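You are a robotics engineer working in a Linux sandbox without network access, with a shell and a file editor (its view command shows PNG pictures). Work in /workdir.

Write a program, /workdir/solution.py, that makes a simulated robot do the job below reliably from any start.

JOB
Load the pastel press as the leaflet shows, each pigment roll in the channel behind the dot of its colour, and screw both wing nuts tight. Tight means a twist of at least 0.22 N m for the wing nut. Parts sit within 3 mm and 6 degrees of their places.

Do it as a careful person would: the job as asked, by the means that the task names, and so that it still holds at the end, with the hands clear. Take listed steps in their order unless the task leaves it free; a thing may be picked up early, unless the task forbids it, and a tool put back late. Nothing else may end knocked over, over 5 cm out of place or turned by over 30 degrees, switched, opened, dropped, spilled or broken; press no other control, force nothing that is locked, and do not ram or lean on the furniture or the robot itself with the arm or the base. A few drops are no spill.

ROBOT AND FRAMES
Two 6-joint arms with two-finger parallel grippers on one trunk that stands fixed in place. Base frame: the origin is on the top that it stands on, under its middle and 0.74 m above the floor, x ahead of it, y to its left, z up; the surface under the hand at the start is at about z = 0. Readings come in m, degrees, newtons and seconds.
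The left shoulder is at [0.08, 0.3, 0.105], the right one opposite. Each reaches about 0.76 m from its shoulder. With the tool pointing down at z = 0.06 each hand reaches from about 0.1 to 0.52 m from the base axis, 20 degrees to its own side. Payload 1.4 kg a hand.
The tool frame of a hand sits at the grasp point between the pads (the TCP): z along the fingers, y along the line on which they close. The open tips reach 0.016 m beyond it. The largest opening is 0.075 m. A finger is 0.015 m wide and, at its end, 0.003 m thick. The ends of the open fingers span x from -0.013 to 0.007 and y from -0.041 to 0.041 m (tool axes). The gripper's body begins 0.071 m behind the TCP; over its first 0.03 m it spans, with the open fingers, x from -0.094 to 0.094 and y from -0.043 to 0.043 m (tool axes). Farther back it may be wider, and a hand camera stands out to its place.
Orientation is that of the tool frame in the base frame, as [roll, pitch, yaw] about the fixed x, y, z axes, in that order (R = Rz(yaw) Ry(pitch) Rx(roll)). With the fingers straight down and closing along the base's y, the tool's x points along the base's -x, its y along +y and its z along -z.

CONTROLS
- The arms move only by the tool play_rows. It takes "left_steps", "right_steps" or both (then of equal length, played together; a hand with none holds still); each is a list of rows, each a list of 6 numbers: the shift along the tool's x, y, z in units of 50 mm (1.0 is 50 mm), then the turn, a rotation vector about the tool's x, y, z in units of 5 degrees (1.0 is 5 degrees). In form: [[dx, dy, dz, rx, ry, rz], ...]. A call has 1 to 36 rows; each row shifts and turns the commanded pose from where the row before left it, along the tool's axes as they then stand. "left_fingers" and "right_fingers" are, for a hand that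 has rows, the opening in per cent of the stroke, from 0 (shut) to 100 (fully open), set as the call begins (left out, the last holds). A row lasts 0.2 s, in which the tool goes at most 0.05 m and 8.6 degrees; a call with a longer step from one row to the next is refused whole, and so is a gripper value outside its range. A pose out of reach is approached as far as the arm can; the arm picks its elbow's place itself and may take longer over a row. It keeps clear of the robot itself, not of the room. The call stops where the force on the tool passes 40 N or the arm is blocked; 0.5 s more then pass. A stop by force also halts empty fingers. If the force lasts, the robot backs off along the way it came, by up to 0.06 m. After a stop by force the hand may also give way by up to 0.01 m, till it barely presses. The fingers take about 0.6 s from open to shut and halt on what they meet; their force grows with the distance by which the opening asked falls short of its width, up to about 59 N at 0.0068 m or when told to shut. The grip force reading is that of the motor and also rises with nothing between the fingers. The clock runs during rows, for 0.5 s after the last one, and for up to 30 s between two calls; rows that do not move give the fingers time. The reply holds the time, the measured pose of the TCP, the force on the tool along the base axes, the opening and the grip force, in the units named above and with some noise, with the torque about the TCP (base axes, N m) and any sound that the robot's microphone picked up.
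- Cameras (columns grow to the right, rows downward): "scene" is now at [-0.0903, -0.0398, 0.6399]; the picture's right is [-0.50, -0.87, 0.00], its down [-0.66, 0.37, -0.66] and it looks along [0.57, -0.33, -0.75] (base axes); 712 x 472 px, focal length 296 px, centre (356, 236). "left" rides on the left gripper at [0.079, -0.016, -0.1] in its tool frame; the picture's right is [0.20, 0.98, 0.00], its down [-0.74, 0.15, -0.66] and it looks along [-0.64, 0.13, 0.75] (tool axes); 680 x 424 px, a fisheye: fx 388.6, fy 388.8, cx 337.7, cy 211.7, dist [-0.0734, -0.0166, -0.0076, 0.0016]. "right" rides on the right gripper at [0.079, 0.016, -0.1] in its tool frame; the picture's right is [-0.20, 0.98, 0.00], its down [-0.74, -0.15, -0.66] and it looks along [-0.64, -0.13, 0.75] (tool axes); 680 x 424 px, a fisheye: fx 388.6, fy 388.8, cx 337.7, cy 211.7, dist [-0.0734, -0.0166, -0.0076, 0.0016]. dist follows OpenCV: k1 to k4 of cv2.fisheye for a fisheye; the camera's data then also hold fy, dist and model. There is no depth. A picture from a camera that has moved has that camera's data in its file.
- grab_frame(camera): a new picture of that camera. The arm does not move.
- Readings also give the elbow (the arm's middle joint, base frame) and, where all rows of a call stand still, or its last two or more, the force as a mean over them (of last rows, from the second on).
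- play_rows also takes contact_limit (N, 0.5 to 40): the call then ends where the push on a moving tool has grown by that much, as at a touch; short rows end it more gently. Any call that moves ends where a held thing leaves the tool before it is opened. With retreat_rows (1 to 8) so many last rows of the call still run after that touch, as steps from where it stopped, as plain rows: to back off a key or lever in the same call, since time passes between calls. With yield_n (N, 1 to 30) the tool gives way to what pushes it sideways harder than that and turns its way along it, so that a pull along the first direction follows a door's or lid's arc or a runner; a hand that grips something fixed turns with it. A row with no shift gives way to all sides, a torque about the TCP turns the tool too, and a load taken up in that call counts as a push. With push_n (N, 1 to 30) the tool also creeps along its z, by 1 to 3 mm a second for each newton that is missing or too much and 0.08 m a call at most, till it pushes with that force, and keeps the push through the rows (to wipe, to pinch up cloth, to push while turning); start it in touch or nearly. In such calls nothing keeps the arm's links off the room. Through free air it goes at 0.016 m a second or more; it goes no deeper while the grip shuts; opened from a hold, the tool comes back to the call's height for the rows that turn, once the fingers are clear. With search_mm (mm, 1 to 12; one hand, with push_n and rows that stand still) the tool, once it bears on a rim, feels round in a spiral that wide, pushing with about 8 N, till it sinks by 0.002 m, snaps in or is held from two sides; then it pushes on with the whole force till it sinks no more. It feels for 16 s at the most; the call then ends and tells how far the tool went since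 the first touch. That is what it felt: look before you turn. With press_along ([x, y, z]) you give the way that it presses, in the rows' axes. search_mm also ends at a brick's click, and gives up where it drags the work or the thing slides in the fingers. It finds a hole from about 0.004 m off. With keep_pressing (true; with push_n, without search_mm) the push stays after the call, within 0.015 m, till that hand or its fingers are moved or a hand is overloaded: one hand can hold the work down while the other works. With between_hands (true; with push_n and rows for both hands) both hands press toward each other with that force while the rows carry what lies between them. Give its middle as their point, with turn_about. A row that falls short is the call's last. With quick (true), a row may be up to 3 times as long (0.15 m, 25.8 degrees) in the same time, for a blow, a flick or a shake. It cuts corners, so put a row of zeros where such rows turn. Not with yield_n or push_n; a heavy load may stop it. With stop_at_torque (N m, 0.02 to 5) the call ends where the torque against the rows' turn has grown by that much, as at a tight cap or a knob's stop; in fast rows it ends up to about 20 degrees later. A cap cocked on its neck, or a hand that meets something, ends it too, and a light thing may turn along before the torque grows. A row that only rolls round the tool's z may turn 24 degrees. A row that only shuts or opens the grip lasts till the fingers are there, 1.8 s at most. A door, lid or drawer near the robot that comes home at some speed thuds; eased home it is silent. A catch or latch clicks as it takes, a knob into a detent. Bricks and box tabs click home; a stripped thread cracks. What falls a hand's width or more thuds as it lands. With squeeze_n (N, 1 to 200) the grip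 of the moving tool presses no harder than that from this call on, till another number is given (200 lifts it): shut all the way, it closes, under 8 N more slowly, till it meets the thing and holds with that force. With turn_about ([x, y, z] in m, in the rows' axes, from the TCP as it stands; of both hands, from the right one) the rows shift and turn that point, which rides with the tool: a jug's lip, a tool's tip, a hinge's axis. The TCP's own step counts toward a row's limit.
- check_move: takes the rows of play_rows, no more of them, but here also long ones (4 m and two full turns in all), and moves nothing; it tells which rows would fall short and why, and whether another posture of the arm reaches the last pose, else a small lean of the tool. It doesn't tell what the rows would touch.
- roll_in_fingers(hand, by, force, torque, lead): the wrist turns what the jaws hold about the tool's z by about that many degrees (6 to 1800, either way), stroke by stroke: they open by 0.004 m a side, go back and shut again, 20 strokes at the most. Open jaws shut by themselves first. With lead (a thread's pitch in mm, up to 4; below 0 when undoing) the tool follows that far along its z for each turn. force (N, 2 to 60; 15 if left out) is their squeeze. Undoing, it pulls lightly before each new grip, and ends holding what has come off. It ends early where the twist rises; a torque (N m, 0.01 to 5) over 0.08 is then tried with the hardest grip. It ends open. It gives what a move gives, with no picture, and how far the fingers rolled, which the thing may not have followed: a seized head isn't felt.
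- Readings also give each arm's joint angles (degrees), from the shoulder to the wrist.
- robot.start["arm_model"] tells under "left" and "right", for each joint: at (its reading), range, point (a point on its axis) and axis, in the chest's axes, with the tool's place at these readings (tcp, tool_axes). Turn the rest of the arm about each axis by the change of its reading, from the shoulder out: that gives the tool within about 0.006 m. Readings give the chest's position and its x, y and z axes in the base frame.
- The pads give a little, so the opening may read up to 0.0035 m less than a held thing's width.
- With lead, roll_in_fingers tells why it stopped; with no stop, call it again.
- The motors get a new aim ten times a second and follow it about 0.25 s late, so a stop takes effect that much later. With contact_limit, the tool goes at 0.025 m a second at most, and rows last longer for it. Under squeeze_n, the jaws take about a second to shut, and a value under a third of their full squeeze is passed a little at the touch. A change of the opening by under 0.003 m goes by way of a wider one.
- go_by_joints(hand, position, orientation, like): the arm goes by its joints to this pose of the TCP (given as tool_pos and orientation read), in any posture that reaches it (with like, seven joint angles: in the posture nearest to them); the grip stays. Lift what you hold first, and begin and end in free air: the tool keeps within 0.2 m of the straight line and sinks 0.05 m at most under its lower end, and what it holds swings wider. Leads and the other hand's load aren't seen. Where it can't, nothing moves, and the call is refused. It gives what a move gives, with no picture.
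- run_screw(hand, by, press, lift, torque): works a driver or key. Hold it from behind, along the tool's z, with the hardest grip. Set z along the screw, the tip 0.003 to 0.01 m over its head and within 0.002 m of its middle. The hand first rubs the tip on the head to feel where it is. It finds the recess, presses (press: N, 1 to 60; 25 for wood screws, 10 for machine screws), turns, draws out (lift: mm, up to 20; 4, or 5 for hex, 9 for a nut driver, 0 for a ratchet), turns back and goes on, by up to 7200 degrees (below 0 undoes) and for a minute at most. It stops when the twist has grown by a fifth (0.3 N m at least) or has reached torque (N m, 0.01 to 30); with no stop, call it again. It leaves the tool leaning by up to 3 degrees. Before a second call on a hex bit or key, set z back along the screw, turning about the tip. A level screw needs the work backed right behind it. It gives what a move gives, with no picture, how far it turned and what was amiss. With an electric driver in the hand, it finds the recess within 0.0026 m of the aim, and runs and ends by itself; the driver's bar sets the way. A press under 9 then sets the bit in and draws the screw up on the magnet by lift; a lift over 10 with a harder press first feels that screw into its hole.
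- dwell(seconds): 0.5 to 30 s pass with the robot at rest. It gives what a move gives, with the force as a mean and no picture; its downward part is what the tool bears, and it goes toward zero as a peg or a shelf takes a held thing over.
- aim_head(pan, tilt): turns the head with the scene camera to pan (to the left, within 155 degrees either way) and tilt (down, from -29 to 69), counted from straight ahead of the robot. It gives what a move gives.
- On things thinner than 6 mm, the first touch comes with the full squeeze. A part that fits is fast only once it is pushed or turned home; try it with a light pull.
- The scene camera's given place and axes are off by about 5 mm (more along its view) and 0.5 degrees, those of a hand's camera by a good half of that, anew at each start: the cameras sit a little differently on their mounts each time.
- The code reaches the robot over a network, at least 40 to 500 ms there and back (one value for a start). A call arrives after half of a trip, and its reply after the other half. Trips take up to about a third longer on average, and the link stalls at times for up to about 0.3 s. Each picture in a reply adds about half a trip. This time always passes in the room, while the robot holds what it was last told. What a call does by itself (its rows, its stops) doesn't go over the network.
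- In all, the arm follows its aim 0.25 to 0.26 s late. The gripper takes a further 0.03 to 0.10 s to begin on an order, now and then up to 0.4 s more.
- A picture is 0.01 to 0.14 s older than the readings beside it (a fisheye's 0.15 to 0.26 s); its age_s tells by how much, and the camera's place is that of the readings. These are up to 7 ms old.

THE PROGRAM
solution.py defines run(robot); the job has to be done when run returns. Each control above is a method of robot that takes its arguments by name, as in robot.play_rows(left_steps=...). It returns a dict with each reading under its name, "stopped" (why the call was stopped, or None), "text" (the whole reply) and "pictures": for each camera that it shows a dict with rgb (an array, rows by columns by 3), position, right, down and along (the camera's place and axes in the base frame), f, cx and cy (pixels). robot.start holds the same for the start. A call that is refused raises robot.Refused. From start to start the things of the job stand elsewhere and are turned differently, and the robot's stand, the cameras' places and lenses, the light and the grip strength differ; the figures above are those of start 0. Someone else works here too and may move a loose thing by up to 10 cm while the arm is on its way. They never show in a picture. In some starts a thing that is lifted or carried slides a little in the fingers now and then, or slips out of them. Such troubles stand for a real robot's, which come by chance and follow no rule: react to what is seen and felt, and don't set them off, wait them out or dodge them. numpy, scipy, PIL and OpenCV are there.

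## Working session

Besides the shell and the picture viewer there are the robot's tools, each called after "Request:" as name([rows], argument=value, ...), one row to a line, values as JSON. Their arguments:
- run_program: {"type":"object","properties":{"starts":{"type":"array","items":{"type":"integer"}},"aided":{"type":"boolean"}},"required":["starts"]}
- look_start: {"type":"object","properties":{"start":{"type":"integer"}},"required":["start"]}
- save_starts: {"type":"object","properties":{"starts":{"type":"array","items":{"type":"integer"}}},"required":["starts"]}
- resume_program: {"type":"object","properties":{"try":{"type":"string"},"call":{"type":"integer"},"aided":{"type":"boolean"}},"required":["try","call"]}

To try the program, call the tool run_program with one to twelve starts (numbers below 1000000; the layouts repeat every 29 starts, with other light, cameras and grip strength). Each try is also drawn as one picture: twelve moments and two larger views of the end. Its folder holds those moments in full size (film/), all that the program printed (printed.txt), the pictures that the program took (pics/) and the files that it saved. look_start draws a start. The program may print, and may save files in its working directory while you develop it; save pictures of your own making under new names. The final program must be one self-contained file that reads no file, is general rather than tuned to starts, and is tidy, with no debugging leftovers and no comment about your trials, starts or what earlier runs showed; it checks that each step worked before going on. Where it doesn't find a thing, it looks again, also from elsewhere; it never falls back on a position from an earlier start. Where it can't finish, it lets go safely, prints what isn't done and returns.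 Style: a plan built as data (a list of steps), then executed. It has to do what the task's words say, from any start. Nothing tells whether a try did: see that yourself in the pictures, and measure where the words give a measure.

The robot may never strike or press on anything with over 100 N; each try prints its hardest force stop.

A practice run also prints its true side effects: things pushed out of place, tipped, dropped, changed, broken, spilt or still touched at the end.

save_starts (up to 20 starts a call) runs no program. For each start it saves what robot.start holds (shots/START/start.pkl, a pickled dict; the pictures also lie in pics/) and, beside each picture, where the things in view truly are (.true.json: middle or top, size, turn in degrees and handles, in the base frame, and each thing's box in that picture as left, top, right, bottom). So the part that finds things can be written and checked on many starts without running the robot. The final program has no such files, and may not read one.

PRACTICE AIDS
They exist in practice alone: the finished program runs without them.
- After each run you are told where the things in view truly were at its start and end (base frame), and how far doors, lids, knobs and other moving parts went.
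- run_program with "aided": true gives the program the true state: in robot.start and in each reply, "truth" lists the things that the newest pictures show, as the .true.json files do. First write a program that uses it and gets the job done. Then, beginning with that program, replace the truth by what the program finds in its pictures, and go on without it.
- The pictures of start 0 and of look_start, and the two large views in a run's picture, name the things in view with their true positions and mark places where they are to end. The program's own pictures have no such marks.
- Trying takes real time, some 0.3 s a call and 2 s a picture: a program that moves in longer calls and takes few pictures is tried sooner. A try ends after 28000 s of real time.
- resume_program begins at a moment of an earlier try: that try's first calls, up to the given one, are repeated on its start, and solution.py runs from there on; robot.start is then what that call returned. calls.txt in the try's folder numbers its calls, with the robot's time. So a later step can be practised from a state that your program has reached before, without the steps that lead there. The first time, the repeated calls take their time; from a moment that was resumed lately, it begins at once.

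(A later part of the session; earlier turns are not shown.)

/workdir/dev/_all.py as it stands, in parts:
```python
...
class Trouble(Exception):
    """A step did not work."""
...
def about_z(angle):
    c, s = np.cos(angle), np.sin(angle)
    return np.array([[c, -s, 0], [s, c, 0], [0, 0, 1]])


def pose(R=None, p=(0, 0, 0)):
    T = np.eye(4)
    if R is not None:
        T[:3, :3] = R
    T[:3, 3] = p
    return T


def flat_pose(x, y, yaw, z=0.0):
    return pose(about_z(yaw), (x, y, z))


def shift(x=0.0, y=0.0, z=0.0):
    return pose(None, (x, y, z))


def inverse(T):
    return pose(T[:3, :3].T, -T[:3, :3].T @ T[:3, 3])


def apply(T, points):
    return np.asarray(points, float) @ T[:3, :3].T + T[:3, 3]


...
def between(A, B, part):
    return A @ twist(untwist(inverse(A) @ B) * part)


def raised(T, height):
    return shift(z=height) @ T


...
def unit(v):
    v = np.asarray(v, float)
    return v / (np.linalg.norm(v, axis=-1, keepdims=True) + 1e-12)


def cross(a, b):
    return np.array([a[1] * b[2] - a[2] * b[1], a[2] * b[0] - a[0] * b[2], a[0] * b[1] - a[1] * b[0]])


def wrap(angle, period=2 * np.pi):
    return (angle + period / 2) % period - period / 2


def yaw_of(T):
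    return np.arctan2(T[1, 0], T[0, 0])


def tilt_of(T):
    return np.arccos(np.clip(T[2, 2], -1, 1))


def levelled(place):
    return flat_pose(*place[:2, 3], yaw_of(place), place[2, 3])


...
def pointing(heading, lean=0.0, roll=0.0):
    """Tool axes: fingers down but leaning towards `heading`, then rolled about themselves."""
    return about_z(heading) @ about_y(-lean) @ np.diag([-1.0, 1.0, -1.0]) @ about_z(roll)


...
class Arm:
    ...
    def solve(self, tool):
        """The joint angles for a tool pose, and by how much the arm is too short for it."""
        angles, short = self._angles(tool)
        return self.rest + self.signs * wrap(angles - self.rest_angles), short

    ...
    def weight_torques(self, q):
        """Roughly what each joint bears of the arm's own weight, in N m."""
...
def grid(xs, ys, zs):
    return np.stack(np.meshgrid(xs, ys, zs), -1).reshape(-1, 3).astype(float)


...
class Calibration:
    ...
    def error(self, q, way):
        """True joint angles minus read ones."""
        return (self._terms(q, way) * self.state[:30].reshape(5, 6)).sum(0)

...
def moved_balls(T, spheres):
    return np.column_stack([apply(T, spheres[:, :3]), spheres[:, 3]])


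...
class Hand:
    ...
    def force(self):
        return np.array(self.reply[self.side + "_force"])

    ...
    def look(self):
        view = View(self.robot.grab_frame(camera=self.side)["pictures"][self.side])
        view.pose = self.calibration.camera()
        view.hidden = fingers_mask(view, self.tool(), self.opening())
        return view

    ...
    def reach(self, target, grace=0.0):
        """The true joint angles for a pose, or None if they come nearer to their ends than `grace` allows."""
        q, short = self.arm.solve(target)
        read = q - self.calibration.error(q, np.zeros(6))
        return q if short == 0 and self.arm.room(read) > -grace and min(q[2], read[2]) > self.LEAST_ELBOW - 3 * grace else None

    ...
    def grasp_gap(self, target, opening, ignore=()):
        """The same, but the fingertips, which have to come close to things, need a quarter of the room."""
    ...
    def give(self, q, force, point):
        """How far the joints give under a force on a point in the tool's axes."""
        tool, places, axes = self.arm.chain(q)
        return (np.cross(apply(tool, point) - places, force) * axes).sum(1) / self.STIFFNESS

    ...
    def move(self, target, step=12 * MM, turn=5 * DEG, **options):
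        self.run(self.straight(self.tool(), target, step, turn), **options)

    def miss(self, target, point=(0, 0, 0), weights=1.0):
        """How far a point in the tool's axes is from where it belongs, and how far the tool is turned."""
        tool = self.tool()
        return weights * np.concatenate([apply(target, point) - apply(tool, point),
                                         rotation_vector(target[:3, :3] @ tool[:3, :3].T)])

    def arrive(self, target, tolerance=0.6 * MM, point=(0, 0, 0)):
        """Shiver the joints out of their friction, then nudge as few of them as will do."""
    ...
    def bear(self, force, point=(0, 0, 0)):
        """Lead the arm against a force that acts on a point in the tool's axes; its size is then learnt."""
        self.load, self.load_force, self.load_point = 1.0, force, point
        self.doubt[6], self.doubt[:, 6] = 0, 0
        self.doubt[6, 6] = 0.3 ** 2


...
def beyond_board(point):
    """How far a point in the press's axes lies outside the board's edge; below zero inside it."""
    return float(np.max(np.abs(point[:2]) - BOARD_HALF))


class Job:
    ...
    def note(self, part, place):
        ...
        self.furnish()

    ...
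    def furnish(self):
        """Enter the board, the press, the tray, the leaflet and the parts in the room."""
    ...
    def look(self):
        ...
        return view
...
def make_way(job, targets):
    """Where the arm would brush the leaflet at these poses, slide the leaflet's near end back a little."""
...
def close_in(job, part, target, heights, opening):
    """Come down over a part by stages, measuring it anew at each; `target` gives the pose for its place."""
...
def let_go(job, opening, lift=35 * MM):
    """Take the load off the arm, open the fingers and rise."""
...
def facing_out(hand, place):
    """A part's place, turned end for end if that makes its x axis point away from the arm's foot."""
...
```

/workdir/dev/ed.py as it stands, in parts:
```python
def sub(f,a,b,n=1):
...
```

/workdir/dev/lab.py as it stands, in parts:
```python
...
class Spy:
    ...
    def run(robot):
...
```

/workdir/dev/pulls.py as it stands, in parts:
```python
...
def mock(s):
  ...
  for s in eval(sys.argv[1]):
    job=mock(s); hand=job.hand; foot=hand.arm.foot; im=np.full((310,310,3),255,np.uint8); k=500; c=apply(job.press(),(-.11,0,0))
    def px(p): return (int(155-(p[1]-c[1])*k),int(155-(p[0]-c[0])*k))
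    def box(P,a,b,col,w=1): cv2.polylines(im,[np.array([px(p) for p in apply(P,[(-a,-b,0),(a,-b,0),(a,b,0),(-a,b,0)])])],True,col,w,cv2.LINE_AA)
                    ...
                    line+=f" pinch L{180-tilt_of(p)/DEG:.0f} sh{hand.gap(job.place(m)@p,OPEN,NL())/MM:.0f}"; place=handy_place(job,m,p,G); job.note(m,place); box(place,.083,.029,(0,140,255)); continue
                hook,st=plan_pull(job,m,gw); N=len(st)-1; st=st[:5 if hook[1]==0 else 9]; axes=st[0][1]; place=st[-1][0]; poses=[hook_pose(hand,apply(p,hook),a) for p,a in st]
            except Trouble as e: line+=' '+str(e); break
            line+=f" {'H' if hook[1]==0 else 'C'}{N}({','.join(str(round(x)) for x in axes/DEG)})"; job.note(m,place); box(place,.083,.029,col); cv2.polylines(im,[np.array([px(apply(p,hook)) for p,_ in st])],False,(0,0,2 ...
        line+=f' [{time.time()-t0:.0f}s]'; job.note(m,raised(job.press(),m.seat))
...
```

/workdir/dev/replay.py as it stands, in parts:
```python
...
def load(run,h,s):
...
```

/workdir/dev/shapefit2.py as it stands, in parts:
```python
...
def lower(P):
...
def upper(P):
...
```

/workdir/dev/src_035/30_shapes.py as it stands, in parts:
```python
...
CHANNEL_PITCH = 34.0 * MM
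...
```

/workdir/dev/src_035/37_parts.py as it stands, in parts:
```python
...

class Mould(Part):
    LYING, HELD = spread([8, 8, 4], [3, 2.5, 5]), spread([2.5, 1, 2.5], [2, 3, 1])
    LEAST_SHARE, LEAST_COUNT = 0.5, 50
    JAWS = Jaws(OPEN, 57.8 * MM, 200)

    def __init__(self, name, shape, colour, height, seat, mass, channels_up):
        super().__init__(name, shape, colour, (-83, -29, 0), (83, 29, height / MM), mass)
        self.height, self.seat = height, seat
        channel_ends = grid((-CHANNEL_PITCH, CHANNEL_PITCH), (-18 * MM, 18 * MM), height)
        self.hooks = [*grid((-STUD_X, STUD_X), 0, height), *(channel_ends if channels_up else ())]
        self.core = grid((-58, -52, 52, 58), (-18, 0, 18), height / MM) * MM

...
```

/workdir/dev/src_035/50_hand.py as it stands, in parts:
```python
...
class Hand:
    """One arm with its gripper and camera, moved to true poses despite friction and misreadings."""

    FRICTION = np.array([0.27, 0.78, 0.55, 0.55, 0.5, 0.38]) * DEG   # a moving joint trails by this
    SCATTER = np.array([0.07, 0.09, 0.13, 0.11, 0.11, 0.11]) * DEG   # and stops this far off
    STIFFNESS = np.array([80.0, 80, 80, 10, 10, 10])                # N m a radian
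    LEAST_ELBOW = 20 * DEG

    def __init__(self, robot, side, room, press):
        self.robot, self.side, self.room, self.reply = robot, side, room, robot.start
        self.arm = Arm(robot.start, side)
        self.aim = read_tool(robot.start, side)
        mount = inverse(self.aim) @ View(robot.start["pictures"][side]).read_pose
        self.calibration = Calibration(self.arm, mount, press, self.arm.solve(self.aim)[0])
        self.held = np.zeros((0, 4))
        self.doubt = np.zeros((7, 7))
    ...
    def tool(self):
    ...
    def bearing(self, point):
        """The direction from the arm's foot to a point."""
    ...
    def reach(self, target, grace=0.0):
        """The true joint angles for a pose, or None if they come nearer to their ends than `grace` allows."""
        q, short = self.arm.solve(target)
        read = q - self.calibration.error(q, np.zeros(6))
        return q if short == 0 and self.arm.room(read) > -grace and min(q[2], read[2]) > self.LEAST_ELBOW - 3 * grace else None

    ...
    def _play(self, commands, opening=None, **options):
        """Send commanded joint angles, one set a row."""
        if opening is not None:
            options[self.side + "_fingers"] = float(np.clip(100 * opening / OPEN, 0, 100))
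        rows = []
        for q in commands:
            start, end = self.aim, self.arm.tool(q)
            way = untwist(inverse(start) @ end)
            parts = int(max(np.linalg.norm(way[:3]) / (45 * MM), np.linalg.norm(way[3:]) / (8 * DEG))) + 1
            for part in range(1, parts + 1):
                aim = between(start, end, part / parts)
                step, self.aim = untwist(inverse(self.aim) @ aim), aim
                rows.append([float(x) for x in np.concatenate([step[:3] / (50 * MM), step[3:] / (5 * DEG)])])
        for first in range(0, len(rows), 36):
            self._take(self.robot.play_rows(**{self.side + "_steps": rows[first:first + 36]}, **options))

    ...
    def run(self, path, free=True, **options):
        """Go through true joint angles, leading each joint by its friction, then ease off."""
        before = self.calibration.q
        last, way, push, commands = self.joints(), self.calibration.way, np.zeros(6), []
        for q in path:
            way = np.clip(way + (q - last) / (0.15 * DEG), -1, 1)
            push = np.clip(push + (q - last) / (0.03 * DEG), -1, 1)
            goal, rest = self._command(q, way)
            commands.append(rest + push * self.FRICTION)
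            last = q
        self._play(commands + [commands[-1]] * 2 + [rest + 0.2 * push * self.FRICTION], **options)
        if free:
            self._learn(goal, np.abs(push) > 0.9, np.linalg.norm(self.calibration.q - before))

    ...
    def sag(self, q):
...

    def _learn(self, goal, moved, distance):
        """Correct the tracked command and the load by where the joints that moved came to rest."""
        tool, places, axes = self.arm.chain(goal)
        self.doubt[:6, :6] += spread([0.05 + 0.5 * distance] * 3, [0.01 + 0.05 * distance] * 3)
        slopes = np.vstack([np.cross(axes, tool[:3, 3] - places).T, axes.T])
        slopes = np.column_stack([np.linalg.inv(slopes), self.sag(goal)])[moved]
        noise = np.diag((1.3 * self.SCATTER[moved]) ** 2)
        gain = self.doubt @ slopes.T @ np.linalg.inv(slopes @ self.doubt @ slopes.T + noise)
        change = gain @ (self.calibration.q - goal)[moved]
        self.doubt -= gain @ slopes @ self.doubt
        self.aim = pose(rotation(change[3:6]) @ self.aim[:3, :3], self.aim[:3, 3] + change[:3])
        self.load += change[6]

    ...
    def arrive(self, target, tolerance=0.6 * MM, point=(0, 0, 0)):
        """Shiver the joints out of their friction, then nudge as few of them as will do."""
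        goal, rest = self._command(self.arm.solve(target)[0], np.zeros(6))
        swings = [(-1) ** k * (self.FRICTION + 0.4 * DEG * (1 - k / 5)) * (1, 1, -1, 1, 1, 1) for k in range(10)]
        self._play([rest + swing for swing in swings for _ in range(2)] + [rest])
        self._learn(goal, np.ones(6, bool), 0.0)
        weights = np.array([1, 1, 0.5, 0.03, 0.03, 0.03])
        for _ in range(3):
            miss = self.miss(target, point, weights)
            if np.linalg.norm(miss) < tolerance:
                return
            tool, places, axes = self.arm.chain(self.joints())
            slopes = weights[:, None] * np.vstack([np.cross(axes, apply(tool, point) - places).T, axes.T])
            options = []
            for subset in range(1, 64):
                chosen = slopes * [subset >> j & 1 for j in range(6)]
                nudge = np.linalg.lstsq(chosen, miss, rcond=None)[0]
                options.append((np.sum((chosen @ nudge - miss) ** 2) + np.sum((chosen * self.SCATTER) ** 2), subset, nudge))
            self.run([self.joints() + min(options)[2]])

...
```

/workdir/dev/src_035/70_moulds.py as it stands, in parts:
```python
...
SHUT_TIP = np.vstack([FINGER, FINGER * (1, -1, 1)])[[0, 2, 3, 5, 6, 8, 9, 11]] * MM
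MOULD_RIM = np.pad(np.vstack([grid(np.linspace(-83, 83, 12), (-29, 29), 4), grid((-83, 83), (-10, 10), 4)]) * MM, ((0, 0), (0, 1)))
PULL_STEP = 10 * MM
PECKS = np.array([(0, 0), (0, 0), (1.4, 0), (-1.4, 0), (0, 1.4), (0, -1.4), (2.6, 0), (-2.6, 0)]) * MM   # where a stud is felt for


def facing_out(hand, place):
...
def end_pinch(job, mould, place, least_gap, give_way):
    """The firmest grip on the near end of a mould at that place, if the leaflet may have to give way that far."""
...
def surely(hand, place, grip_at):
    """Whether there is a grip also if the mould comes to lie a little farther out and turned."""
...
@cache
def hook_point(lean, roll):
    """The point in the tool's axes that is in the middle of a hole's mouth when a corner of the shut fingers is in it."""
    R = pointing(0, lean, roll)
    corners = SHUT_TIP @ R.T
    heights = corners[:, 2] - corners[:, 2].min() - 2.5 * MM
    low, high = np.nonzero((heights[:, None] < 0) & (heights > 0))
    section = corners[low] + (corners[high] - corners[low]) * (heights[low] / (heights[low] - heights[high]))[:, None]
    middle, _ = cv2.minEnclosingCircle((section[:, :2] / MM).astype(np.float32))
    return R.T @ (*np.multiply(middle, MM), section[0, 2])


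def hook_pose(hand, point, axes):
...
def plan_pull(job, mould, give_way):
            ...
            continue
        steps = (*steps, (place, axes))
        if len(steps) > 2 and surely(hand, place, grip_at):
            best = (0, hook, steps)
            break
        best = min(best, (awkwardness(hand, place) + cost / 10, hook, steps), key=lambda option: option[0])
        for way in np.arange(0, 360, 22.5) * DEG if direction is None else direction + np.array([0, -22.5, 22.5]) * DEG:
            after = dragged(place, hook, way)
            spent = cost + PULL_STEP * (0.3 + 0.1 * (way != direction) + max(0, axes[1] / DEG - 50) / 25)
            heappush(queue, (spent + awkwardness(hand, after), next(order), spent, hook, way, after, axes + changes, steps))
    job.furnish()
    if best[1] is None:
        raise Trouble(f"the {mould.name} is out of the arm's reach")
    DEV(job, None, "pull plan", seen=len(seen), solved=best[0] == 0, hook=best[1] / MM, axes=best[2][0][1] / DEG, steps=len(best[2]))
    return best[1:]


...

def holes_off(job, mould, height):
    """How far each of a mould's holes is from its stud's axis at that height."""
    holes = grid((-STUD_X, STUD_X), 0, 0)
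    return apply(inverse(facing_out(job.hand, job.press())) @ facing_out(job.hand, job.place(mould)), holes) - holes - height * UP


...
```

```bash
cd /workdir/dev; python - <<'E'
from lab import *
for s in (209,208,212,222,214,227,203,207,216,218,219,228):
    f=sorted(glob.glob(f'/workdir/ck035/{s}_s*.pkl'),key=lambda x:int(x.split('_s')[-1][:-4]))[-1]
    n,t,(job,)=pickle.load(open(f,'rb')); c=job.hand.calibration
    q=np.array([0,60,30,35,90,0])*DEG
    print(s,job.hand.side,f[-8:],'err',(c.error(q,np.zeros(6))/DEG).round(1),'flex',(c.state[c.FLEX]/DEG).round(2)[1:4],'slope',(c.state[c.SLOPE]/DEG).round(2)[1:4], 'straight at',((job.hand.arm.rest-job.hand.arm.signs*job.hand.arm.rest_angles)[2]/DEG).round(1))
E
cat ../runs/040_start208/log.txt | cut -c1-100 | tail -21
```

```text
209 right 9_s5.pkl err [ 0.   0.1  0.7  3.9 -0.7 -2.5] flex [0.01 0.09 0.1 ] slope [-0.    0.11  0.  ] straight at 13.7
208 right _s15.pkl err [-0.4 -0.4  1.1  2.1 -2.4  4.1] flex [0.03 0.12 0.46] slope [-0.2  -0.33  0.13] straight at 13.8
212 left _s10.pkl err [ 0.   1.7 -2.3  3.5 -0.1 -2.5] flex [-0.02 -0.12  0.43] slope [0.01 0.33 0.17] straight at 13.7
222 left _s10.pkl err [-0.2 -0.2  0.1 -0.4 -0.5  0.4] flex [ 0.01 -0.19  0.02] slope [ 0.04  0.21 -0.25] straight at 13.8
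214 left _s15.pkl err [-0.5 -0.3  0.7  0.1 -0.5 -1.2] flex [ 0.01 -0.23  0.17] slope [-0.01 -0.06 -0.24] straight at 13.8
227 left _s15.pkl err [-0.7  0.5 -0.6  2.5 -1.9  1.7] flex [-0.01 -0.22  0.73] slope [ 0.18  0.23 -0.04] straight at 13.7
203 right _s15.pkl err [ 1.2 -0.3  0.4 -1.9  3.5  2.7] flex [0.05 0.17 0.04] slope [-0.04 -0.32 -0.18] straight at 13.8
207 right _s15.pkl err [-0.3 -0.1  0.5  1.2 -3.  -1.2] flex [-0.02  0.14  0.56] slope [ 0.09 -0.09  0.16] straight at 13.8
216 right _s15.pkl err [ 0.1  0.1  0.2  0.2 -2.8  1.5] flex [ 0.07 -0.08  0.14] slope [-0.03 -0.02 -0.23] straight at 13.8
218 right _s10.pkl err [-0.3  0.5 -0.6  1.5 -1.3 -1.7] flex [0.02 0.23 0.07] slope [-0.02  0.1  -0.01] straight at 13.8
219 left _s12.pkl err [-0.3  0.  -0.   0.5 -1.2  0.4] flex [ 0.01 -0.28  0.21] slope [ 0.12  0.21 -0.28] straight at 13.8
228 left _s12.pkl err [-0.1 -0.2 -0.1 -2.  -0.1 -3.5] flex [ 0.01 -0.26  0.08] slope [-0.03 -0.01 -0.3 ] straight at 13.7
    4 aim [44.76 42.   35.  ] err [1.14 0.6  0.1 ] dz -16.8 [0.5 0.1 0. ] None every row is in reach
elbow 36 6 aim [49.08 36.   35.  ] err [-1.48  1.1  -0.5 ] dz 8.8 [-1.3  0.8  0. ] None every row is
    1 aim [52.08 36.   35.  ] err [-2.08  2.   -0.9 ] dz 10.7 [ 0.7  0.6 -0.1] None every row is in 
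    1 aim [49.08 36.   35.  ] err [0.62 0.5  0.1 ] dz -10.9 [ 2.1 -0.9  0.7] None every row is in re
    4 aim [52.08 36.   35.  ] err [-1.38  0.6  -0.4 ] dz 12.0 [-3.6  1.6 -1.5] None every row is in 
    4 aim [49.08 36.   35.  ] err [0.72 0.8  0.  ] dz -13.9 [ 0.1 -0.8 -1.2] None every row is in re
elbow 32 6 aim [51.96 32.   35.  ] err [-1.36  0.8  -0.1 ] dz 9.4 [0.  0.3 0.7] None every row is in
    1 aim [54.96 32.   35.  ] err [-2.06  1.2  -0.4 ] dz 14.3 [-0.4  0.6  0.5] None every row is in 
    1 aim [51.96 32.   35.  ] err [0.44 0.3  0.6 ] dz -8.9 [-2.   0.  -1.6] None every row is in rea
    4 aim [54.96 32.   35.  ] err [-1.46  0.8  -0.5 ] dz 11.0 [ 0.9 -0.2  0.5] None every row is in 
    4 aim [51.96 32.   35.  ] err [ 0.54  0.7  -0.2 ] dz -10.9 [ 5.9 -1.2  1.8] None every row is in
elbow 28 6 aim [54.84 28.   35.  ] err [-1.34  1.   -0.4 ] dz 8.3 [-3.5  0.1 -1.9] None every row is
    1 aim [57.84 28.   35.  ] err [-1.74  2.8  -1.4 ] dz 3.1 [ 1.1 -0.6  1.1] None every row is in r
    1 aim [54.84 28.   35.  ] err [-0.04  2.5  -0.9 ] dz -14.7 [-0.5  0.1 -1.7] None every row is in
    4 aim [57.84 28.   35.  ] err [-1.84  1.7  -1.2 ] dz 11.9 [-2.3  0.2 -0.5] None every row is in 
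    4 aim [54.84 28.   35.  ] err [-0.64  3.   -1.3 ] dz -10.9 [ 4.8 -1.2  1.9] None every row is in
elbow 24 6 aim [57.72 24.   35.  ] err [-2.32  2.9  -1.2 ] dz 9.1 [-1.9  0.5 -0.2] None every row is
    1 aim [60.72 24.   35.  ] err [-2.32  2.9  -1.5 ] dz 10.0 [-1.6 -0.3 -1.6] None every row is in 
    1 aim [57.72 24.   35.  ] err [-0.12  3.1  -1.2 ] dz -17.2 [ 2.3 -0.4 -1.4] None every row is in
    4 aim [60.72 24.   35.  ] err [-2.72  3.6  -1.8 ] dz 9.8 [-3.3  0.9 -1.6] None every row is in r
    4 aim [57.72 24.   35.  ] err [-0.42  3.3  -1.1 ] dz -17.1 [ 4.5 -0.5  0.4] None every row is in
```

```bash
cd /workdir; grep -n "^FINGER" -A3 src/30_shapes.py; cat dev/ed.py; cat > /tmp/e.py <<'E'
from ed import sub
sub('50_hand.py','''    FRICTION = np.array([0.27, 0.78, 0.55, 0.55, 0.5, 0.38]) * DEG   # a moving joint trails by this
    SCATTER = np.array([0.07, 0.09, 0.13, 0.11, 0.11, 0.11]) * DEG   # and stops this far off
    STIFFNESS = np.array([80.0, 80, 80, 10, 10, 10])                # N m a radian
    LEAST_ELBOW = 20 * DEG
''','''    FRICTION = np.array([0.27, 0.2, 0.55, 0.55, 0.5, 0.38]) * DEG    # a moving joint trails by this,
    LOAD_FRICTION = np.array([0, 0.085, 0, 0, 0, 0]) * DEG           # by this more for each N m it bears,
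    SCATTER = np.array([0.07, 0.09, 0.13, 0.11, 0.11, 0.11]) * DEG   # and stops this far off
    STIFFNESS = np.array([80.0, 80, 80, 10, 10, 10])                 # N m a radian
    LEAST_ELBOW, STRAIGHTEST = 34 * DEG, 29 * DEG                    # planned, and ever asked for
''')
sub('50_hand.py','''min(q[2], read[2]) > self.LEAST_ELBOW - 3 * grace else None''','''read[2] > self.LEAST_ELBOW - 3 * grace else None''')
sub('50_hand.py','''            start, end = self.aim, self.arm.tool(q)
''','''            bend = max(0, self.STRAIGHTEST - q[2]) * np.array([0, -0.49, 1, -0.51, 0, 0])
            start, end = self.aim, self.arm.tool(q + bend)
''')
sub('50_hand.py','''            commands.append(rest + push * self.FRICTION)
            last = q
        self._play(commands + [commands[-1]] * 2 + [rest + 0.2 * push * self.FRICTION], **options)''','''            lead = push * self.friction(goal)
            commands.append(rest + lead)
            last = q
        self._play(commands + [commands[-1]] * 2 + [rest + 0.2 * lead], **options)''')
sub('50_hand.py','''    def _learn(self''','''    def friction(self, q):
        borne = self.arm.weight_torques(q) + self.load * self.sag(q) * self.STIFFNESS
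        return self.FRICTION + self.LOAD_FRICTION * np.abs(borne)

    def _learn(self''')
sub('50_hand.py','(self.FRICTION + 0.4 * DEG * (1 - k / 5))','(self.friction(goal) + 0.4 * DEG * (1 - k / 5))')
sub('70_moulds.py','''@cache
def hook_point(lean, roll):
    """The point in the tool's axes that is in the middle of a hole's mouth when a corner of the shut fingers is in it."""
    R = pointing(0, lean, roll)
    corners = SHUT_TIP @ R.T
    heights = corners[:, 2] - corners[:, 2].min() - 2.5 * MM
    low, high = np.nonzero((heights[:, None] < 0) & (heights > 0))
    section = corners[low] + (corners[high] - corners[low]) * (heights[low] / (heights[low] - heights[high]))[:, None]
    middle, _ = cv2.minEnclosingCircle((section[:, :2] / MM).astype(np.float32))
    return R.T @ (*np.multiply(middle, MM), section[0, 2])
''','''@cache
def tip_section(lean, roll, height):
    """The level cut through the shut fingers that far above their lowest corner."""
    corners = SHUT_TIP @ pointing(0, lean, roll).T
    heights = corners[:, 2] - corners[:, 2].min() - height
    low, high = np.nonzero((heights[:, None] < 0) & (heights > 0))
    return corners[low] + (corners[high] - corners[low]) * (heights[low] / (heights[low] - heights[high]))[:, None]


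@cache
def hook_point(lean, roll):
    """The point in the tool's axes that is in the middle of a hole's mouth when a corner of the shut fingers is in it."""
    section = tip_section(lean, roll, 2.5 * MM)
    middle, _ = cv2.minEnclosingCircle((section[:, :2] / MM).astype(np.float32))
    return pointing(0, lean, roll).T @ (*np.multiply(middle, MM), section[0, 2])


def hook_slope(axes, way):
    """How steep the hook is on the side that pulls; `way` is counted from the bearing."""
    along = about_z(way - axes[0])[:, 0]
    low, high = (max(tip_section(*axes[1:].round(3), height) @ along) for height in (0.7 * MM, 2.5 * MM))
    return np.arctan2(1.8 * MM, high - low)
''')
sub('70_moulds.py','''            spent = cost + PULL_STEP * (0.3 + 0.1 * (way != direction) + max(0, axes[1] / DEG - 50) / 25)
''','''            slippery = max(0, 38 - hook_slope(axes, way - hand.bearing(apply(place, hook))) / DEG) / (4 if hook[1] == 0 else 25)
            spent = cost + PULL_STEP * (0.3 + 0.1 * (way != direction) + slippery)
''')
E
PYTHONPATH=dev python /tmp/e.py; cd dev; python - <<'E'
from lab import *
for lean in (35,45,50,55,60):
  for roll in (0,-8,-20,-35,-50,-65,-80):
    print(lean,roll,[round(hook_slope(np.array([0,lean,roll])*DEG,w*DEG)/DEG) for w in (45,90,135,180,225,270,315)])
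E
```

```text
22:FINGER = np.array([(6.4, 2.7, 15.5), (5.4, 0.2, 15.7), (-6.1, -0.2, 14.2),
23-                   (6.5, 7.5, -12.1), (6.4, 20.9, -44.1), (-41.9, 1.65, -25.9)])
24-
25-
def sub(f,a,b,n=1):
    f='/workdir/src/'+f if not f.startswith('/') else f
    s=open(f).read(); assert s.count(a)>=1,(f,a); assert n==0 or s.count(a)==1,('many',f,a); open(f,'w').write(s.replace(a,b))
35 0 [59, 78, 57, 55, 57, 78, 59]
35 -8 [53, 78, 56, 53, 58, 78, 67]
35 -20 [46, 76, 55, 51, 47, 42, 45]
35 -35 [38, 57, 53, 49, 57, 33, 33]
35 -50 [32, 40, 53, 47, 61, 36, 28]
35 -65 [26, 28, 53, 46, 58, 51, 32]
35 -80 [19, 17, 31, 45, 56, 73, 39]
45 0 [69, 76, 48, 45, 48, 76, 69]
45 -8 [62, 76, 47, 43, 50, 77, 76]
45 -20 [54, 76, 46, 41, 40, 35, 40]
45 -35 [46, 61, 44, 39, 54, 30, 30]
45 -50 [39, 45, 43, 37, 51, 40, 33]
45 -65 [31, 31, 43, 36, 48, 57, 40]
45 -80 [23, 19, 32, 35, 46, 76, 49]
50 0 [73, 75, 44, 40, 44, 75, 73]
50 -8 [67, 75, 43, 38, 45, 75, 80]
50 -20 [59, 75, 41, 36, 37, 33, 39]
50 -35 [50, 62, 39, 34, 49, 30, 30]
50 -50 [42, 47, 38, 32, 46, 42, 36]
50 -65 [34, 33, 38, 31, 43, 59, 44]
50 -80 [24, 20, 32, 30, 40, 77, 53]
55 0 [77, 73, 39, 35, 39, 73, 77]
55 -8 [71, 73, 38, 33, 40, 74, 84]
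55 -20 [63, 73, 36, 31, 35, 31, 39]
55 -35 [54, 64, 34, 29, 43, 30, 30]
55 -50 [45, 48, 33, 27, 40, 44, 39]
55 -65 [36, 34, 33, 26, 37, 60, 48]
55 -80 [26, 21, 30, 25, 34, 78, 57]
60 0 [81, 71, 34, 30, 34, 71, 81]
60 -8 [75, 70, 33, 28, 35, 72, 88]
60 -20 [67, 70, 31, 26, 33, 30, 39]
60 -35 [57, 64, 29, 24, 37, 31, 32]
60 -50 [48, 49, 27, 22, 33, 46, 42]
60 -65 [38, 35, 27, 21, 30, 62, 52]
60 -80 [27, 21, 27, 20, 28, 78, 61]
```

```bash
cd /workdir; sed -n 1,88p src/37_parts.py | grep -n "class \|NamedTuple" ; sed -n '/^class Jaws/,/^$/p' src/37_parts.py; cat > /tmp/e.py <<'E'
from ed import sub
import re
f='/workdir/src/70_moulds.py'; s=open(f).read()
a=s.index('@cache\ndef tip_section'); b=s.index('def holes_off')
s=s[:a]+'''@cache
def tip_section(lean, roll, height):
    """The lowest corner of the shut fingers, and the level cut through them that far above it."""
    corners = SHUT_TIP @ pointing(0, lean, roll).T
    lowest = corners[corners[:, 2].argmin()]
    heights = corners[:, 2] - lowest[2] - height
    low, high = np.nonzero((heights[:, None] < 0) & (heights > 0))
    return lowest, corners[low] + (corners[high] - corners[low]) * (heights[low] / (heights[low] - heights[high]))[:, None]


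def hook_pose(hand, place, hook, axes, clear=0.0):
    """The shut fingers at a hook of a mould, or that far clear of it; `axes`: turn from the bearing, lean and roll."""
    point, out = apply(place, hook.point), place[:3, :3] @ hook.out
    heading = hand.bearing(point) + axes[0]
    if hook.kind == "wall":
        tip, section = tip_section(*axes[1:].round(3), WALL_DEPTH)
        clear += max(0, *(tip - section) @ about_z(-heading) @ about_z(0) @ np.eye(3) @ np.eye(3) @ np.zeros(3) + (tip - section) @ (about_z(-heading) @ out))
        point = point - WALL_DEPTH * UP
    else:
        section = tip_section(*axes[1:].round(3), 2.5 * MM)[1]
        tip = np.append(cv2.minEnclosingCircle((section[:, :2] / MM).astype(np.float32))[0], section[0, 2] / MM) * MM
    return pose(pointing(heading, *axes[1:]), point + clear * out - about_z(heading) @ tip)


def hook_axes(hand, place, hook, options):
    """Of some ways of holding the tool at a hook, the best for being plain and having room."""
    strains, best = np.abs(options - (0, 35 * DEG, 0)) @ (0.3, 2, 0.4) / DEG, (-np.inf, None)
    for strain, axes in zip(np.sort(strains), options[np.argsort(strains)]):
        if 28 - strain < best[0]:
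            break
        room = hand.grasp_gap(hook_pose(hand, place, hook, axes, 7 * MM), 0, LEAFLET) / MM
        if room > 8 and 2 * min(room, 14) - strain > best[0]:
            best = (2 * min(room, 14) - strain, axes)
    return best[1]


def slip_risk(hand, place, hook, axes, way):
    """How likely the fingertip is to slide off as it draws that way; None if it cannot draw that way at all."""
    if hook.kind == "wall":
        return 0 if (place[:3, :3] @ hook.out) @ about_z(way)[:, 0] < -np.cos(25 * DEG) else None
    risk = max(0, axes[1] / DEG - 50) / 25
    if hook.kind == "hole":
        sideways = abs(wrap(way + np.pi - hand.bearing(apply(place, hook.point)) - axes[0]))
        risk += 0.2 + max(0, sideways / DEG - 35) / 15 + max(0, abs(axes[2]) / DEG - 25) / 40
    return risk


def dragged(place, point, direction):
    """Where a mould gets to as a point of it is drawn one step that way."""
    lever, step = place[:3, :3] @ (*point[:2], 0), about_z(direction) @ (PULL_STEP, 0, 0)
    turn = cross(lever, step)[2] / (lever @ lever + (51 * MM) ** 2)
    return flat_pose(*(place[:3, 3] + lever + step)[:2], yaw_of(place) + turn, place[2, 3]) @ shift(-point[0], -point[1])


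def awkwardness(hand, place):
    """How far out a mould lies, with what its lying crosswise costs in reach."""
    crosswise = abs(np.sin(yaw_of(place) - hand.bearing(place[:3, 3])))
    return np.linalg.norm(place[:2, 3] - hand.arm.foot) + 0.12 * crosswise ** 2


def plan_pull(job, mould, give_way):
    """Search for a way of drawing a mould to where it can be grasped, or at least nearer.

    Gives the hook to use, and each step's place of the mould and axes of the tool.
    """
    hand, to_press, lying = job.hand, inverse(job.press()), job.place(mould)
    on_table = lying[2, 3] < 3 * MM and tilt_of(lying) < 3 * DEG
    start = flat_pose(*lying[:2, 3], yaw_of(lying), 0 if on_table else BOARD_TOP)
    floor = ("table", mould.name) + (() if on_table else ("board",))
    least_gap = min(10 * MM, job.room.gap(moved_balls(start, MOULD_RIM), floor) - MM)

    def overhang(place, hook):
        loaded = [np.zeros(3)] + [hook.point] * (hook.kind != "wall")
        return 0 if on_table else max(-15 * MM, *(beyond_board(apply(to_press @ place, point)) for point in loaded))

    def slides(place, hook):
        return job.room.gap(moved_balls(place, MOULD_RIM), floor) > least_gap and overhang(place, hook) <= overhang(start, hook) + MM

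    def grip_at(place):
        return end_pinch(job, mould, place, 5 * MM, give_way)
    ways = grid(np.arange(-30, 31, 15), np.arange(30, 76, 5), (0, -20, 20, -35, 35, -50, 50, -65, 65, -80, 80)) * DEG
    changes, order = grid((0, -5, 5), (0, -2.5, 2.5), (0, -8, 8)) * DEG, count()
    queue = [(0, next(order), 0, hook, None, start, ways[side * ways[:, 2] >= 0], ())
             for hook in mould.hooks for side in (-1, 1)]
    best, seen = (awkwardness(hand, start) - 15 * MM, None, None), set()
    while queue and len(seen) < 4000:
        _, _, cost, hook, direction, place, options, steps = heappop(queue)
        cell = (hook, *np.rint(place[:2, 3] / (8 * MM)), round(yaw_of(place) / (8 * DEG)), options[:, 2].mean() > 0)
        if steps and cell in seen:
            continue
        seen.add(cell)
        job.room.put(mould.name, place, mould.low, mould.high)
        axes = hook_axes(hand, place, hook, options) if slides(place, hook) else None
        if axes is None:
            continue
        steps = (*steps, (place, axes))
        if len(steps) > 2 and surely(hand, place, grip_at):
            best = (0, hook, steps)
            break
        best = min(best, (awkwardness(hand, place) + cost / 10, hook, steps), key=lambda option: option[0])
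        for way in np.arange(0, 360, 22.5) * DEG if direction is None else direction + np.array([0, -22.5, 22.5]) * DEG:
            risk = slip_risk(hand, place, hook, axes, way)
            if risk is not None:
                after, spent = dragged(place, hook.point, way), cost + PULL_STEP * (0.3 + 0.1 * (way != direction) + risk)
                heappush(queue, (spent + awkwardness(hand, after), next(order), spent, hook, way, after, axes + changes, steps))
    job.furnish()
    if best[1] is None:
        raise Trouble(f"the {mould.name} is out of the arm's reach")
    DEV(job, None, "pull plan", seen=len(seen), solved=best[0] == 0, kind=best[1].kind, hook=np.divide(best[1].point, MM), axes=best[2][0][1] / DEG, steps=len(best[2]))
    return best[1:]


def pull_closer(job, mould, give_way):
    """Draw or push a mould a little way with a fingertip; a long pull would work the tip out of a hole."""
    hand = job.hand

    def ready(place):
        return hook_pose(hand, place, hook, steps[0][1], 8 * MM)
    for heights in ((40 * MM,), (24 * MM, 10 * MM)):
        hook, steps = plan_pull(job, mould, give_way)
        steps = steps[:6 if hook.kind == "hole" else 10]
        make_way(job, [hook_pose(hand, place, hook, axes) for place, axes in steps[::2]])
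        close_in(job, mould, ready, heights, 0)
    points = np.array([apply(place, hook.point) for place, _ in steps])
    seen_at = shift(*apply(job.place(mould), hook.point) - points[0])
    poses = [hook_pose(hand, seen_at @ place, hook, axes) for place, axes in steps]
    tip, press = apply(inverse(poses[0]) @ seen_at, points[0]), HOOK_PRESS[hook.kind]
    hand.arrive(ready(seen_at @ steps[0][0]), 0.8 * MM, tip)
    DEV(job, None, "over hole", miss=hand.miss(ready(seen_at @ steps[0][0]), tip))
    hand.move(poses[0], 2 * MM, free=False)
    if press:
        hand.bear(press * UP, tip)
        ahead = unit(poses[0][:3, 2] * (1, 1, 0))
        hand.run([hand.arm.solve(shift(*depth * MM * ahead) @ poses[0])[0] for depth in (1, 2, 3, 4)], free=False)
    DEV(job, hand.look(), "hooked", [(mould.shape, job.place(mould))], miss=hand.miss(poses[0], tip), F=hand.force())
    path = []
    for before, after, way in zip(poses, poses[1:], unit(np.diff(points, axis=0) * (1, 1, 0))):
        for part in (1 / 3, 2 / 3, 1):
            q = hand.arm.solve(between(before, after, part))[0]
            drag = 0.6 * (press + 7 * mould.mass) * min(1, (len(path) + 1) / 5)
            path.append(q + hand.give(q, drag * way, tip))
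    job.note(mould, steps[-1][0])
    hand.run(path, free=False)
    DEV(job, hand.look(), "pulled", [(mould.shape, job.place(mould))], way=(points[-1] - points[0]) / MM, miss=hand.miss(poses[-1], tip), F=hand.force())
    let_go(job, 0)


'''+s[b:]
s=s.replace("max(0, *(tip - section) @ about_z(-heading) @ about_z(0) @ np.eye(3) @ np.eye(3) @ np.zeros(3) + (tip - section) @ (about_z(-heading) @ out))","max(0, *(tip - section) @ about_z(-heading) @ out)")
s=s.replace('PULL_STEP = 10 * MM\n','PULL_STEP = 10 * MM\nWALL_DEPTH = 11 * MM                                    # a fingertip that pushes is this far below the mould\'s top\nHOOK_PRESS = {"hole": 4.5, "channel": 3.0, "wall": 0}   # N\n')
open(f,'w').write(s)
sub('37_parts.py','''        channel_ends = grid((-CHANNEL_PITCH, CHANNEL_PITCH), (-18 * MM, 18 * MM), height)
        self.hooks = [*grid((-STUD_X, STUD_X), 0, height), *(channel_ends if channels_up else ())]
''','''        self.hooks = []
        for end in (-1, 1):
            self.hooks += [Hook("hole", (end * STUD_X, 0, height)), Hook("wall", (end * 83 * MM, 0, height), (end, 0, 0))]
            for side in (-1, 1):
                self.hooks += [Hook("wall", (end * x * MM, side * 29 * MM, height), (0, side, 0)) for x in (20, 60)]
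                self.hooks += [Hook("channel", (end * CHANNEL_PITCH, side * 18 * MM, height))] * channels_up
''')
sub('37_parts.py','''class Mould(Part):
''','''class Hook(NamedTuple):
    """A point at the top of a mould by which a fingertip can move it, and the side from which the tip comes."""

    kind: str
    point: tuple
    out: tuple = (0, 0, 1)


class Mould(Part):
''')
E
PYTHONPATH=dev python /tmp/e.py; cd dev; python - <<'E'
from ed import sub
f='/workdir/dev/pulls.py'
sub(f,"st=st[:5 if hook[1]==0 else 9]","st=st[:6 if hook.kind=='hole' else 10]")
sub(f,"poses=[hook_pose(hand,apply(p,hook),a) for p,a in st]","pass")
sub(f,"{'H' if hook[1]==0 else 'C'}","{hook.kind[0].upper()}")
sub(f,"apply(p,hook))","apply(p,hook.point))")
E
(python pulls.py 'range(0,29,2)' ../v/p0.png > /tmp/p0.txt 2>&1 &  python pulls.py 'range(1,29,2)' ../v/p1.png > /tmp/p1.txt 2>&1; wait); sort -n /tmp/p0.txt /tmp/p1.txt | cut -c1-330
```

```text
41:class Jaws(NamedTuple):
48:class Part:
class Jaws(NamedTuple):
    """How far the fingers open for a grip, what they read once they hold, and their squeeze in N."""
    opening: float
    width: float
    squeeze: float

 0 | L: C4(0,55,-50) pinch L52 sh29 grasp [3s] | U: W6(0,35,0) pinch L50 sh-3 grasp [1s]
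 1 | L: C6(0,45,-20) pinch L50 sh38 grasp [2s] | U: grasp [0s]
 2 | L: C8(0,55,0) pinch L42 sh37 grasp [3s] | U: grasp [0s]
 3 | L: pinch L40 sh12 grasp [0s] | U: grasp [0s]
 4 | L: C4(0,35,0) grasp [0s] | U: grasp [0s]
 5 | L: C3(15,55,-50) pinch L50 sh-10 grasp [3s] | U: grasp [0s]
 6 | L: C6(0,55,-35) pinch L48 sh47 grasp [3s] | U: grasp [0s]
 7 | L: pinch L30 sh43 grasp [0s] | U: grasp [0s]
 8 | L: grasp [0s] | U: grasp [0s]
 9 | L: pinch L38 sh241 grasp [0s] | U: H11(0,50,50) H7(15,55,-20) H2(0,50,-20) pinch L52 sh71 grasp [16s]
10 | L: C5(0,50,0) pinch L50 sh28 grasp [2s] | U: pinch L45 sh13 grasp [0s]
11 | L: pinch L45 sh360 grasp [0s] | U: H6(0,60,50) pinch L52 sh240 grasp [3s]
12 | L: pinch L50 sh-6 grasp [0s] | U: grasp [0s]
13 | L: pinch L45 sh22 grasp [0s] | U: H8(0,65,50) H3(0,55,0) pinch L55 sh-18 grasp [6s]
14 | L: C9(0,55,-50) pinch L48 sh-5 grasp [3s] | U: grasp [0s]
15 | L: C22(0,60,-65) C3(0,45,0) grasp [18s] | U: W12(0,50,0) grasp [1s]
16 | L: C11(-15,60,80) pinch L52 sh226 grasp [4s] | U: H3(-15,45,0) pinch L48 sh181 grasp [2s]
17 | L: grasp [0s] | U: pinch L48 sh-7 grasp [1s]
18 | L: C4(0,50,-65) pinch L42 sh57 grasp [3s] | U: pinch L57 sh-13 grasp [0s]
19 | L: pinch L50 sh270 grasp [0s] | U: H2(0,50,0) pinch L52 sh7 grasp [2s]
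20 | L: C5(15,55,-50) pinch L50 sh6 grasp [4s] | U: grasp [0s]
21 | L: C3(0,50,-20) pinch L42 sh34 grasp [2s] | U: pinch L45 sh42 grasp [0s]
22 | L: grasp [0s] | U: grasp [0s]
23 | L: pinch L42 sh54 grasp [0s] | U: grasp [0s]
24 | L: grasp [0s] | U: H14(30,55,-35) H10(15,55,0) H5(0,50,0) pinch L55 sh38 grasp [11s]
25 | L: pinch L45 sh264 grasp [0s] | U: H5(15,55,0) pinch L52 sh45 grasp [3s]
26 | L: C8(0,55,0) pinch L48 sh16 grasp [3s] | U: pinch L48 sh13 grasp [0s]
27 | L: grasp [0s] | U: grasp [0s]
28 | L: grasp [0s] | U: pinch L52 sh77 grasp [0s]
```

```bash
cd /workdir/dev; sed -i 's/im=np.full((310,310,3),255,np.uint8); k=500; c=apply(job.press(),(-.11,0,0))/im=np.full((470,470,3),255,np.uint8); k=900; c=apply(job.press(),(-.14,0,0))/; s/int(155-(p\[1\]-c\[1\])\*k),int(155-(p\[0\]-c\[0\])\*k)/int(235-(p[1]-c[1])*k),int(235-(p[0]-c[0])*k)/' pulls.py; python pulls.py '(9,24,11,13)' ../v/a.png
```

```text
 9 | L: pinch L38 sh241 grasp [0s] | U: H11(0,50,50) H7(15,55,-20) H2(0,50,-20) pinch L52 sh71 grasp [13s]
24 | L: grasp [0s] | U: H14(30,55,-35) H10(15,55,0) H5(0,50,0) pinch L55 sh38 grasp [10s]
11 | L: pinch L45 sh360 grasp [0s] | U: H6(0,60,50) pinch L52 sh240 grasp [3s]
13 | L: pinch L45 sh22 grasp [0s] | U: H8(0,65,50) H3(0,55,0) pinch L55 sh-18 grasp [6s]
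```

View /workdir/v/a.png

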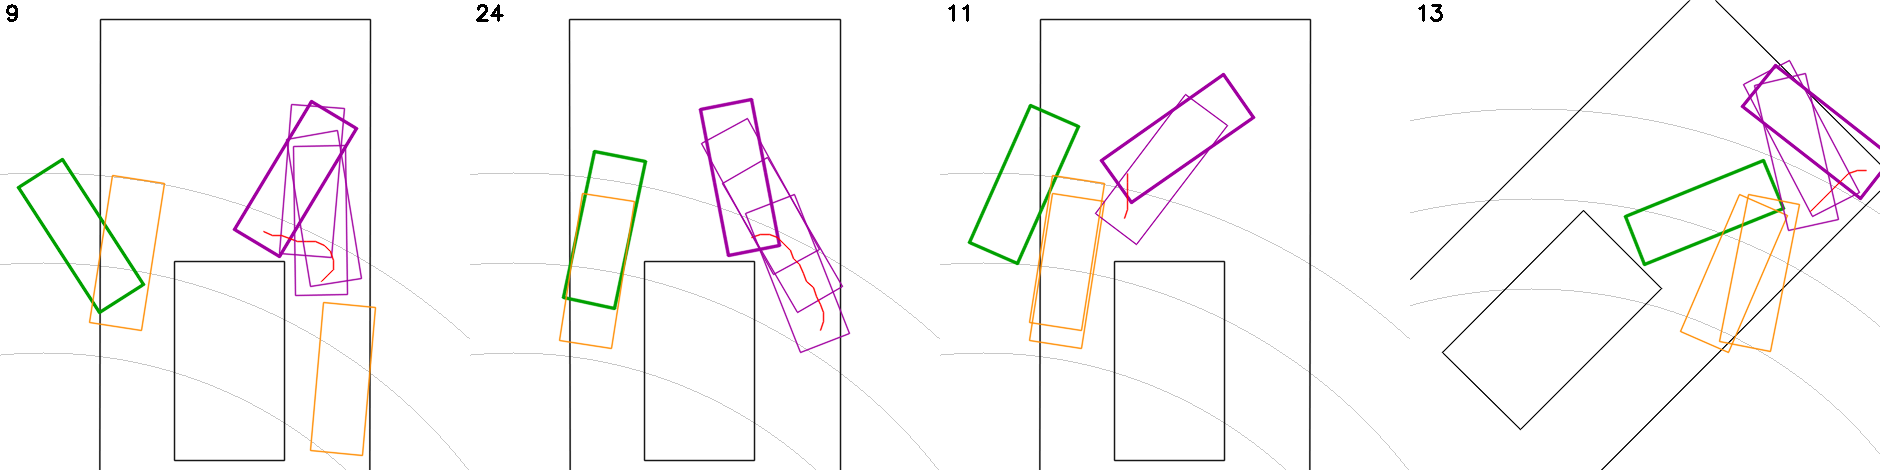

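```bash
cd /workdir/dev; cat > /tmp/t.py <<'E'
import sys; sys.path.insert(0,'/workdir/dev')
from pulls import *
dv.DEV=lambda *a,**k:None
for s in (9,24,11,13):
  for loaded in (1,0):
    job=mock(s); hand=job.hand; m=job.upper
    if loaded:
        job.note(job.lower,raised(job.press(),job.lower.seat))
        for r,x in zip(job.rolls,(-1,0,1)): job.note(r,job.press()@shift(x*CHANNEL_PITCH,0,.042))
    job.note(m,facing_out(hand,job.place(m))); place=levelled(job.place(m))
    ways = grid(np.arange(-30, 31, 15), np.arange(30, 76, 5), (0, -20, 20, -35, 35, -50, 50, -65, 65, -80, 80)) * DEG
    out=[]
    for h in m.hooks:
        A=[hook_axes(hand,place,h,ways[side*ways[:,2]>=0]) for side in (-1,1)]
        if any(a is not None for a in A): out.append((h.kind,tuple(round(x/MM) for x in h.point[:2]),[None if a is None else tuple(round(x) for x in a/DEG) for a in A]))
    print(s,loaded,end_pinch(job,m,place,.002,.03) is not None,out)
E
python /tmp/t.py; grep -n "STUD_TOP\b" ../src/30_shapes.py | head -2
```

```text
9 1 False [('hole', (-68, 0), [(0, 50, -50), (0, 50, 50)]), ('wall', (-83, 0), [(-15, 45, -65), None]), ('wall', (-20, -29), [(15, 60, -50), (-15, 55, 65)]), ('wall', (-60, -29), [(15, 50, -35), (-15, 45, 65)]), ('wall', (-60, 29), [(0, 50, -65), None])]
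9 0 False [('hole', (-68, 0), [(-15, 55, -35), (0, 50, 50)]), ('wall', (-83, 0), [(-15, 45, -65), (15, 45, 80)]), ('wall', (-20, -29), [(15, 60, -50), (-15, 55, 65)]), ('wall', (-60, -29), [(15, 50, -35), (-15, 45, 65)]), ('wall', (-60, 29), [(0, 50, -65), None])]
24 1 False [('hole', (-68, 0), [(30, 55, -35), (-15, 50, 35)]), ('wall', (-83, 0), [(15, 45, -20), (-15, 45, 35)]), ('wall', (-20, 29), [(0, 50, -80), None]), ('wall', (-60, 29), [(0, 45, -50), None]), ('wall', (20, 29), [(15, 60, -65), (-15, 60, 65)])]
24 0 False [('hole', (-68, 0), [(-15, 55, -35), (-15, 50, 35)]), ('wall', (-83, 0), [(15, 45, -20), (0, 45, 35)]), ('wall', (-20, 29), [(15, 50, -65), None]), ('wall', (-60, 29), [(0, 45, -50), None]), ('wall', (20, 29), [(15, 60, -65), None])]
11 1 False [('hole', (-68, 0), [(15, 55, -65), (0, 60, 50)]), ('wall', (-83, 0), [(0, 50, -80), (-15, 50, 50)]), ('wall', (-20, -29), [(15, 60, -50), (0, 60, 65)]), ('wall', (-60, -29), [(15, 50, -50), (0, 55, 50)])]
11 0 False [('hole', (-68, 0), [(15, 55, -65), (0, 60, 50)]), ('wall', (-83, 0), [(0, 50, -80), (-15, 50, 50)]), ('wall', (-20, -29), [(15, 60, -50), (0, 60, 65)]), ('wall', (-60, -29), [(15, 50, -50), (0, 55, 50)])]
13 1 False [('hole', (-68, 0), [(15, 60, -65), (0, 65, 50)]), ('wall', (-83, 0), [(15, 60, -50), (0, 60, 65)]), ('wall', (-20, 29), [(0, 55, -50), (0, 55, 35)]), ('wall', (-60, 29), [(0, 55, -35), (0, 55, 35)]), ('hole', (68, 0), [(15, 70, -80), (-15, 70, 80)]), ('wall', (20, 29), [(0, 55, -65), (0, 55, 50)]), ('wall', (60, 29), [(15, 55, -80), (0, 60, 50)])]
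13 0 False [('hole', (-68, 0), [(15, 60, -65), (-15, 60, 65)]), ('wall', (-83, 0), [(15, 60, -50), (0, 60, 65)]), ('wall', (-20, 29), [(0, 55, -50), (0, 55, 50)]), ('wall', (-60, 29), [(0, 55, -35), (0, 55, 35)]), ('wall', (20, 29), [(30, 60, -50), (0, 55, 50)]), ('wall', (60, 29), [(15, 55, -80), (-15, 60, 50)])]
9:STUD_TOP = 74.0 * MM
73:        outline.arc((x, 0, STUD_TOP / MM), 3.1, 5, facing + np.pi, 2.0)
```

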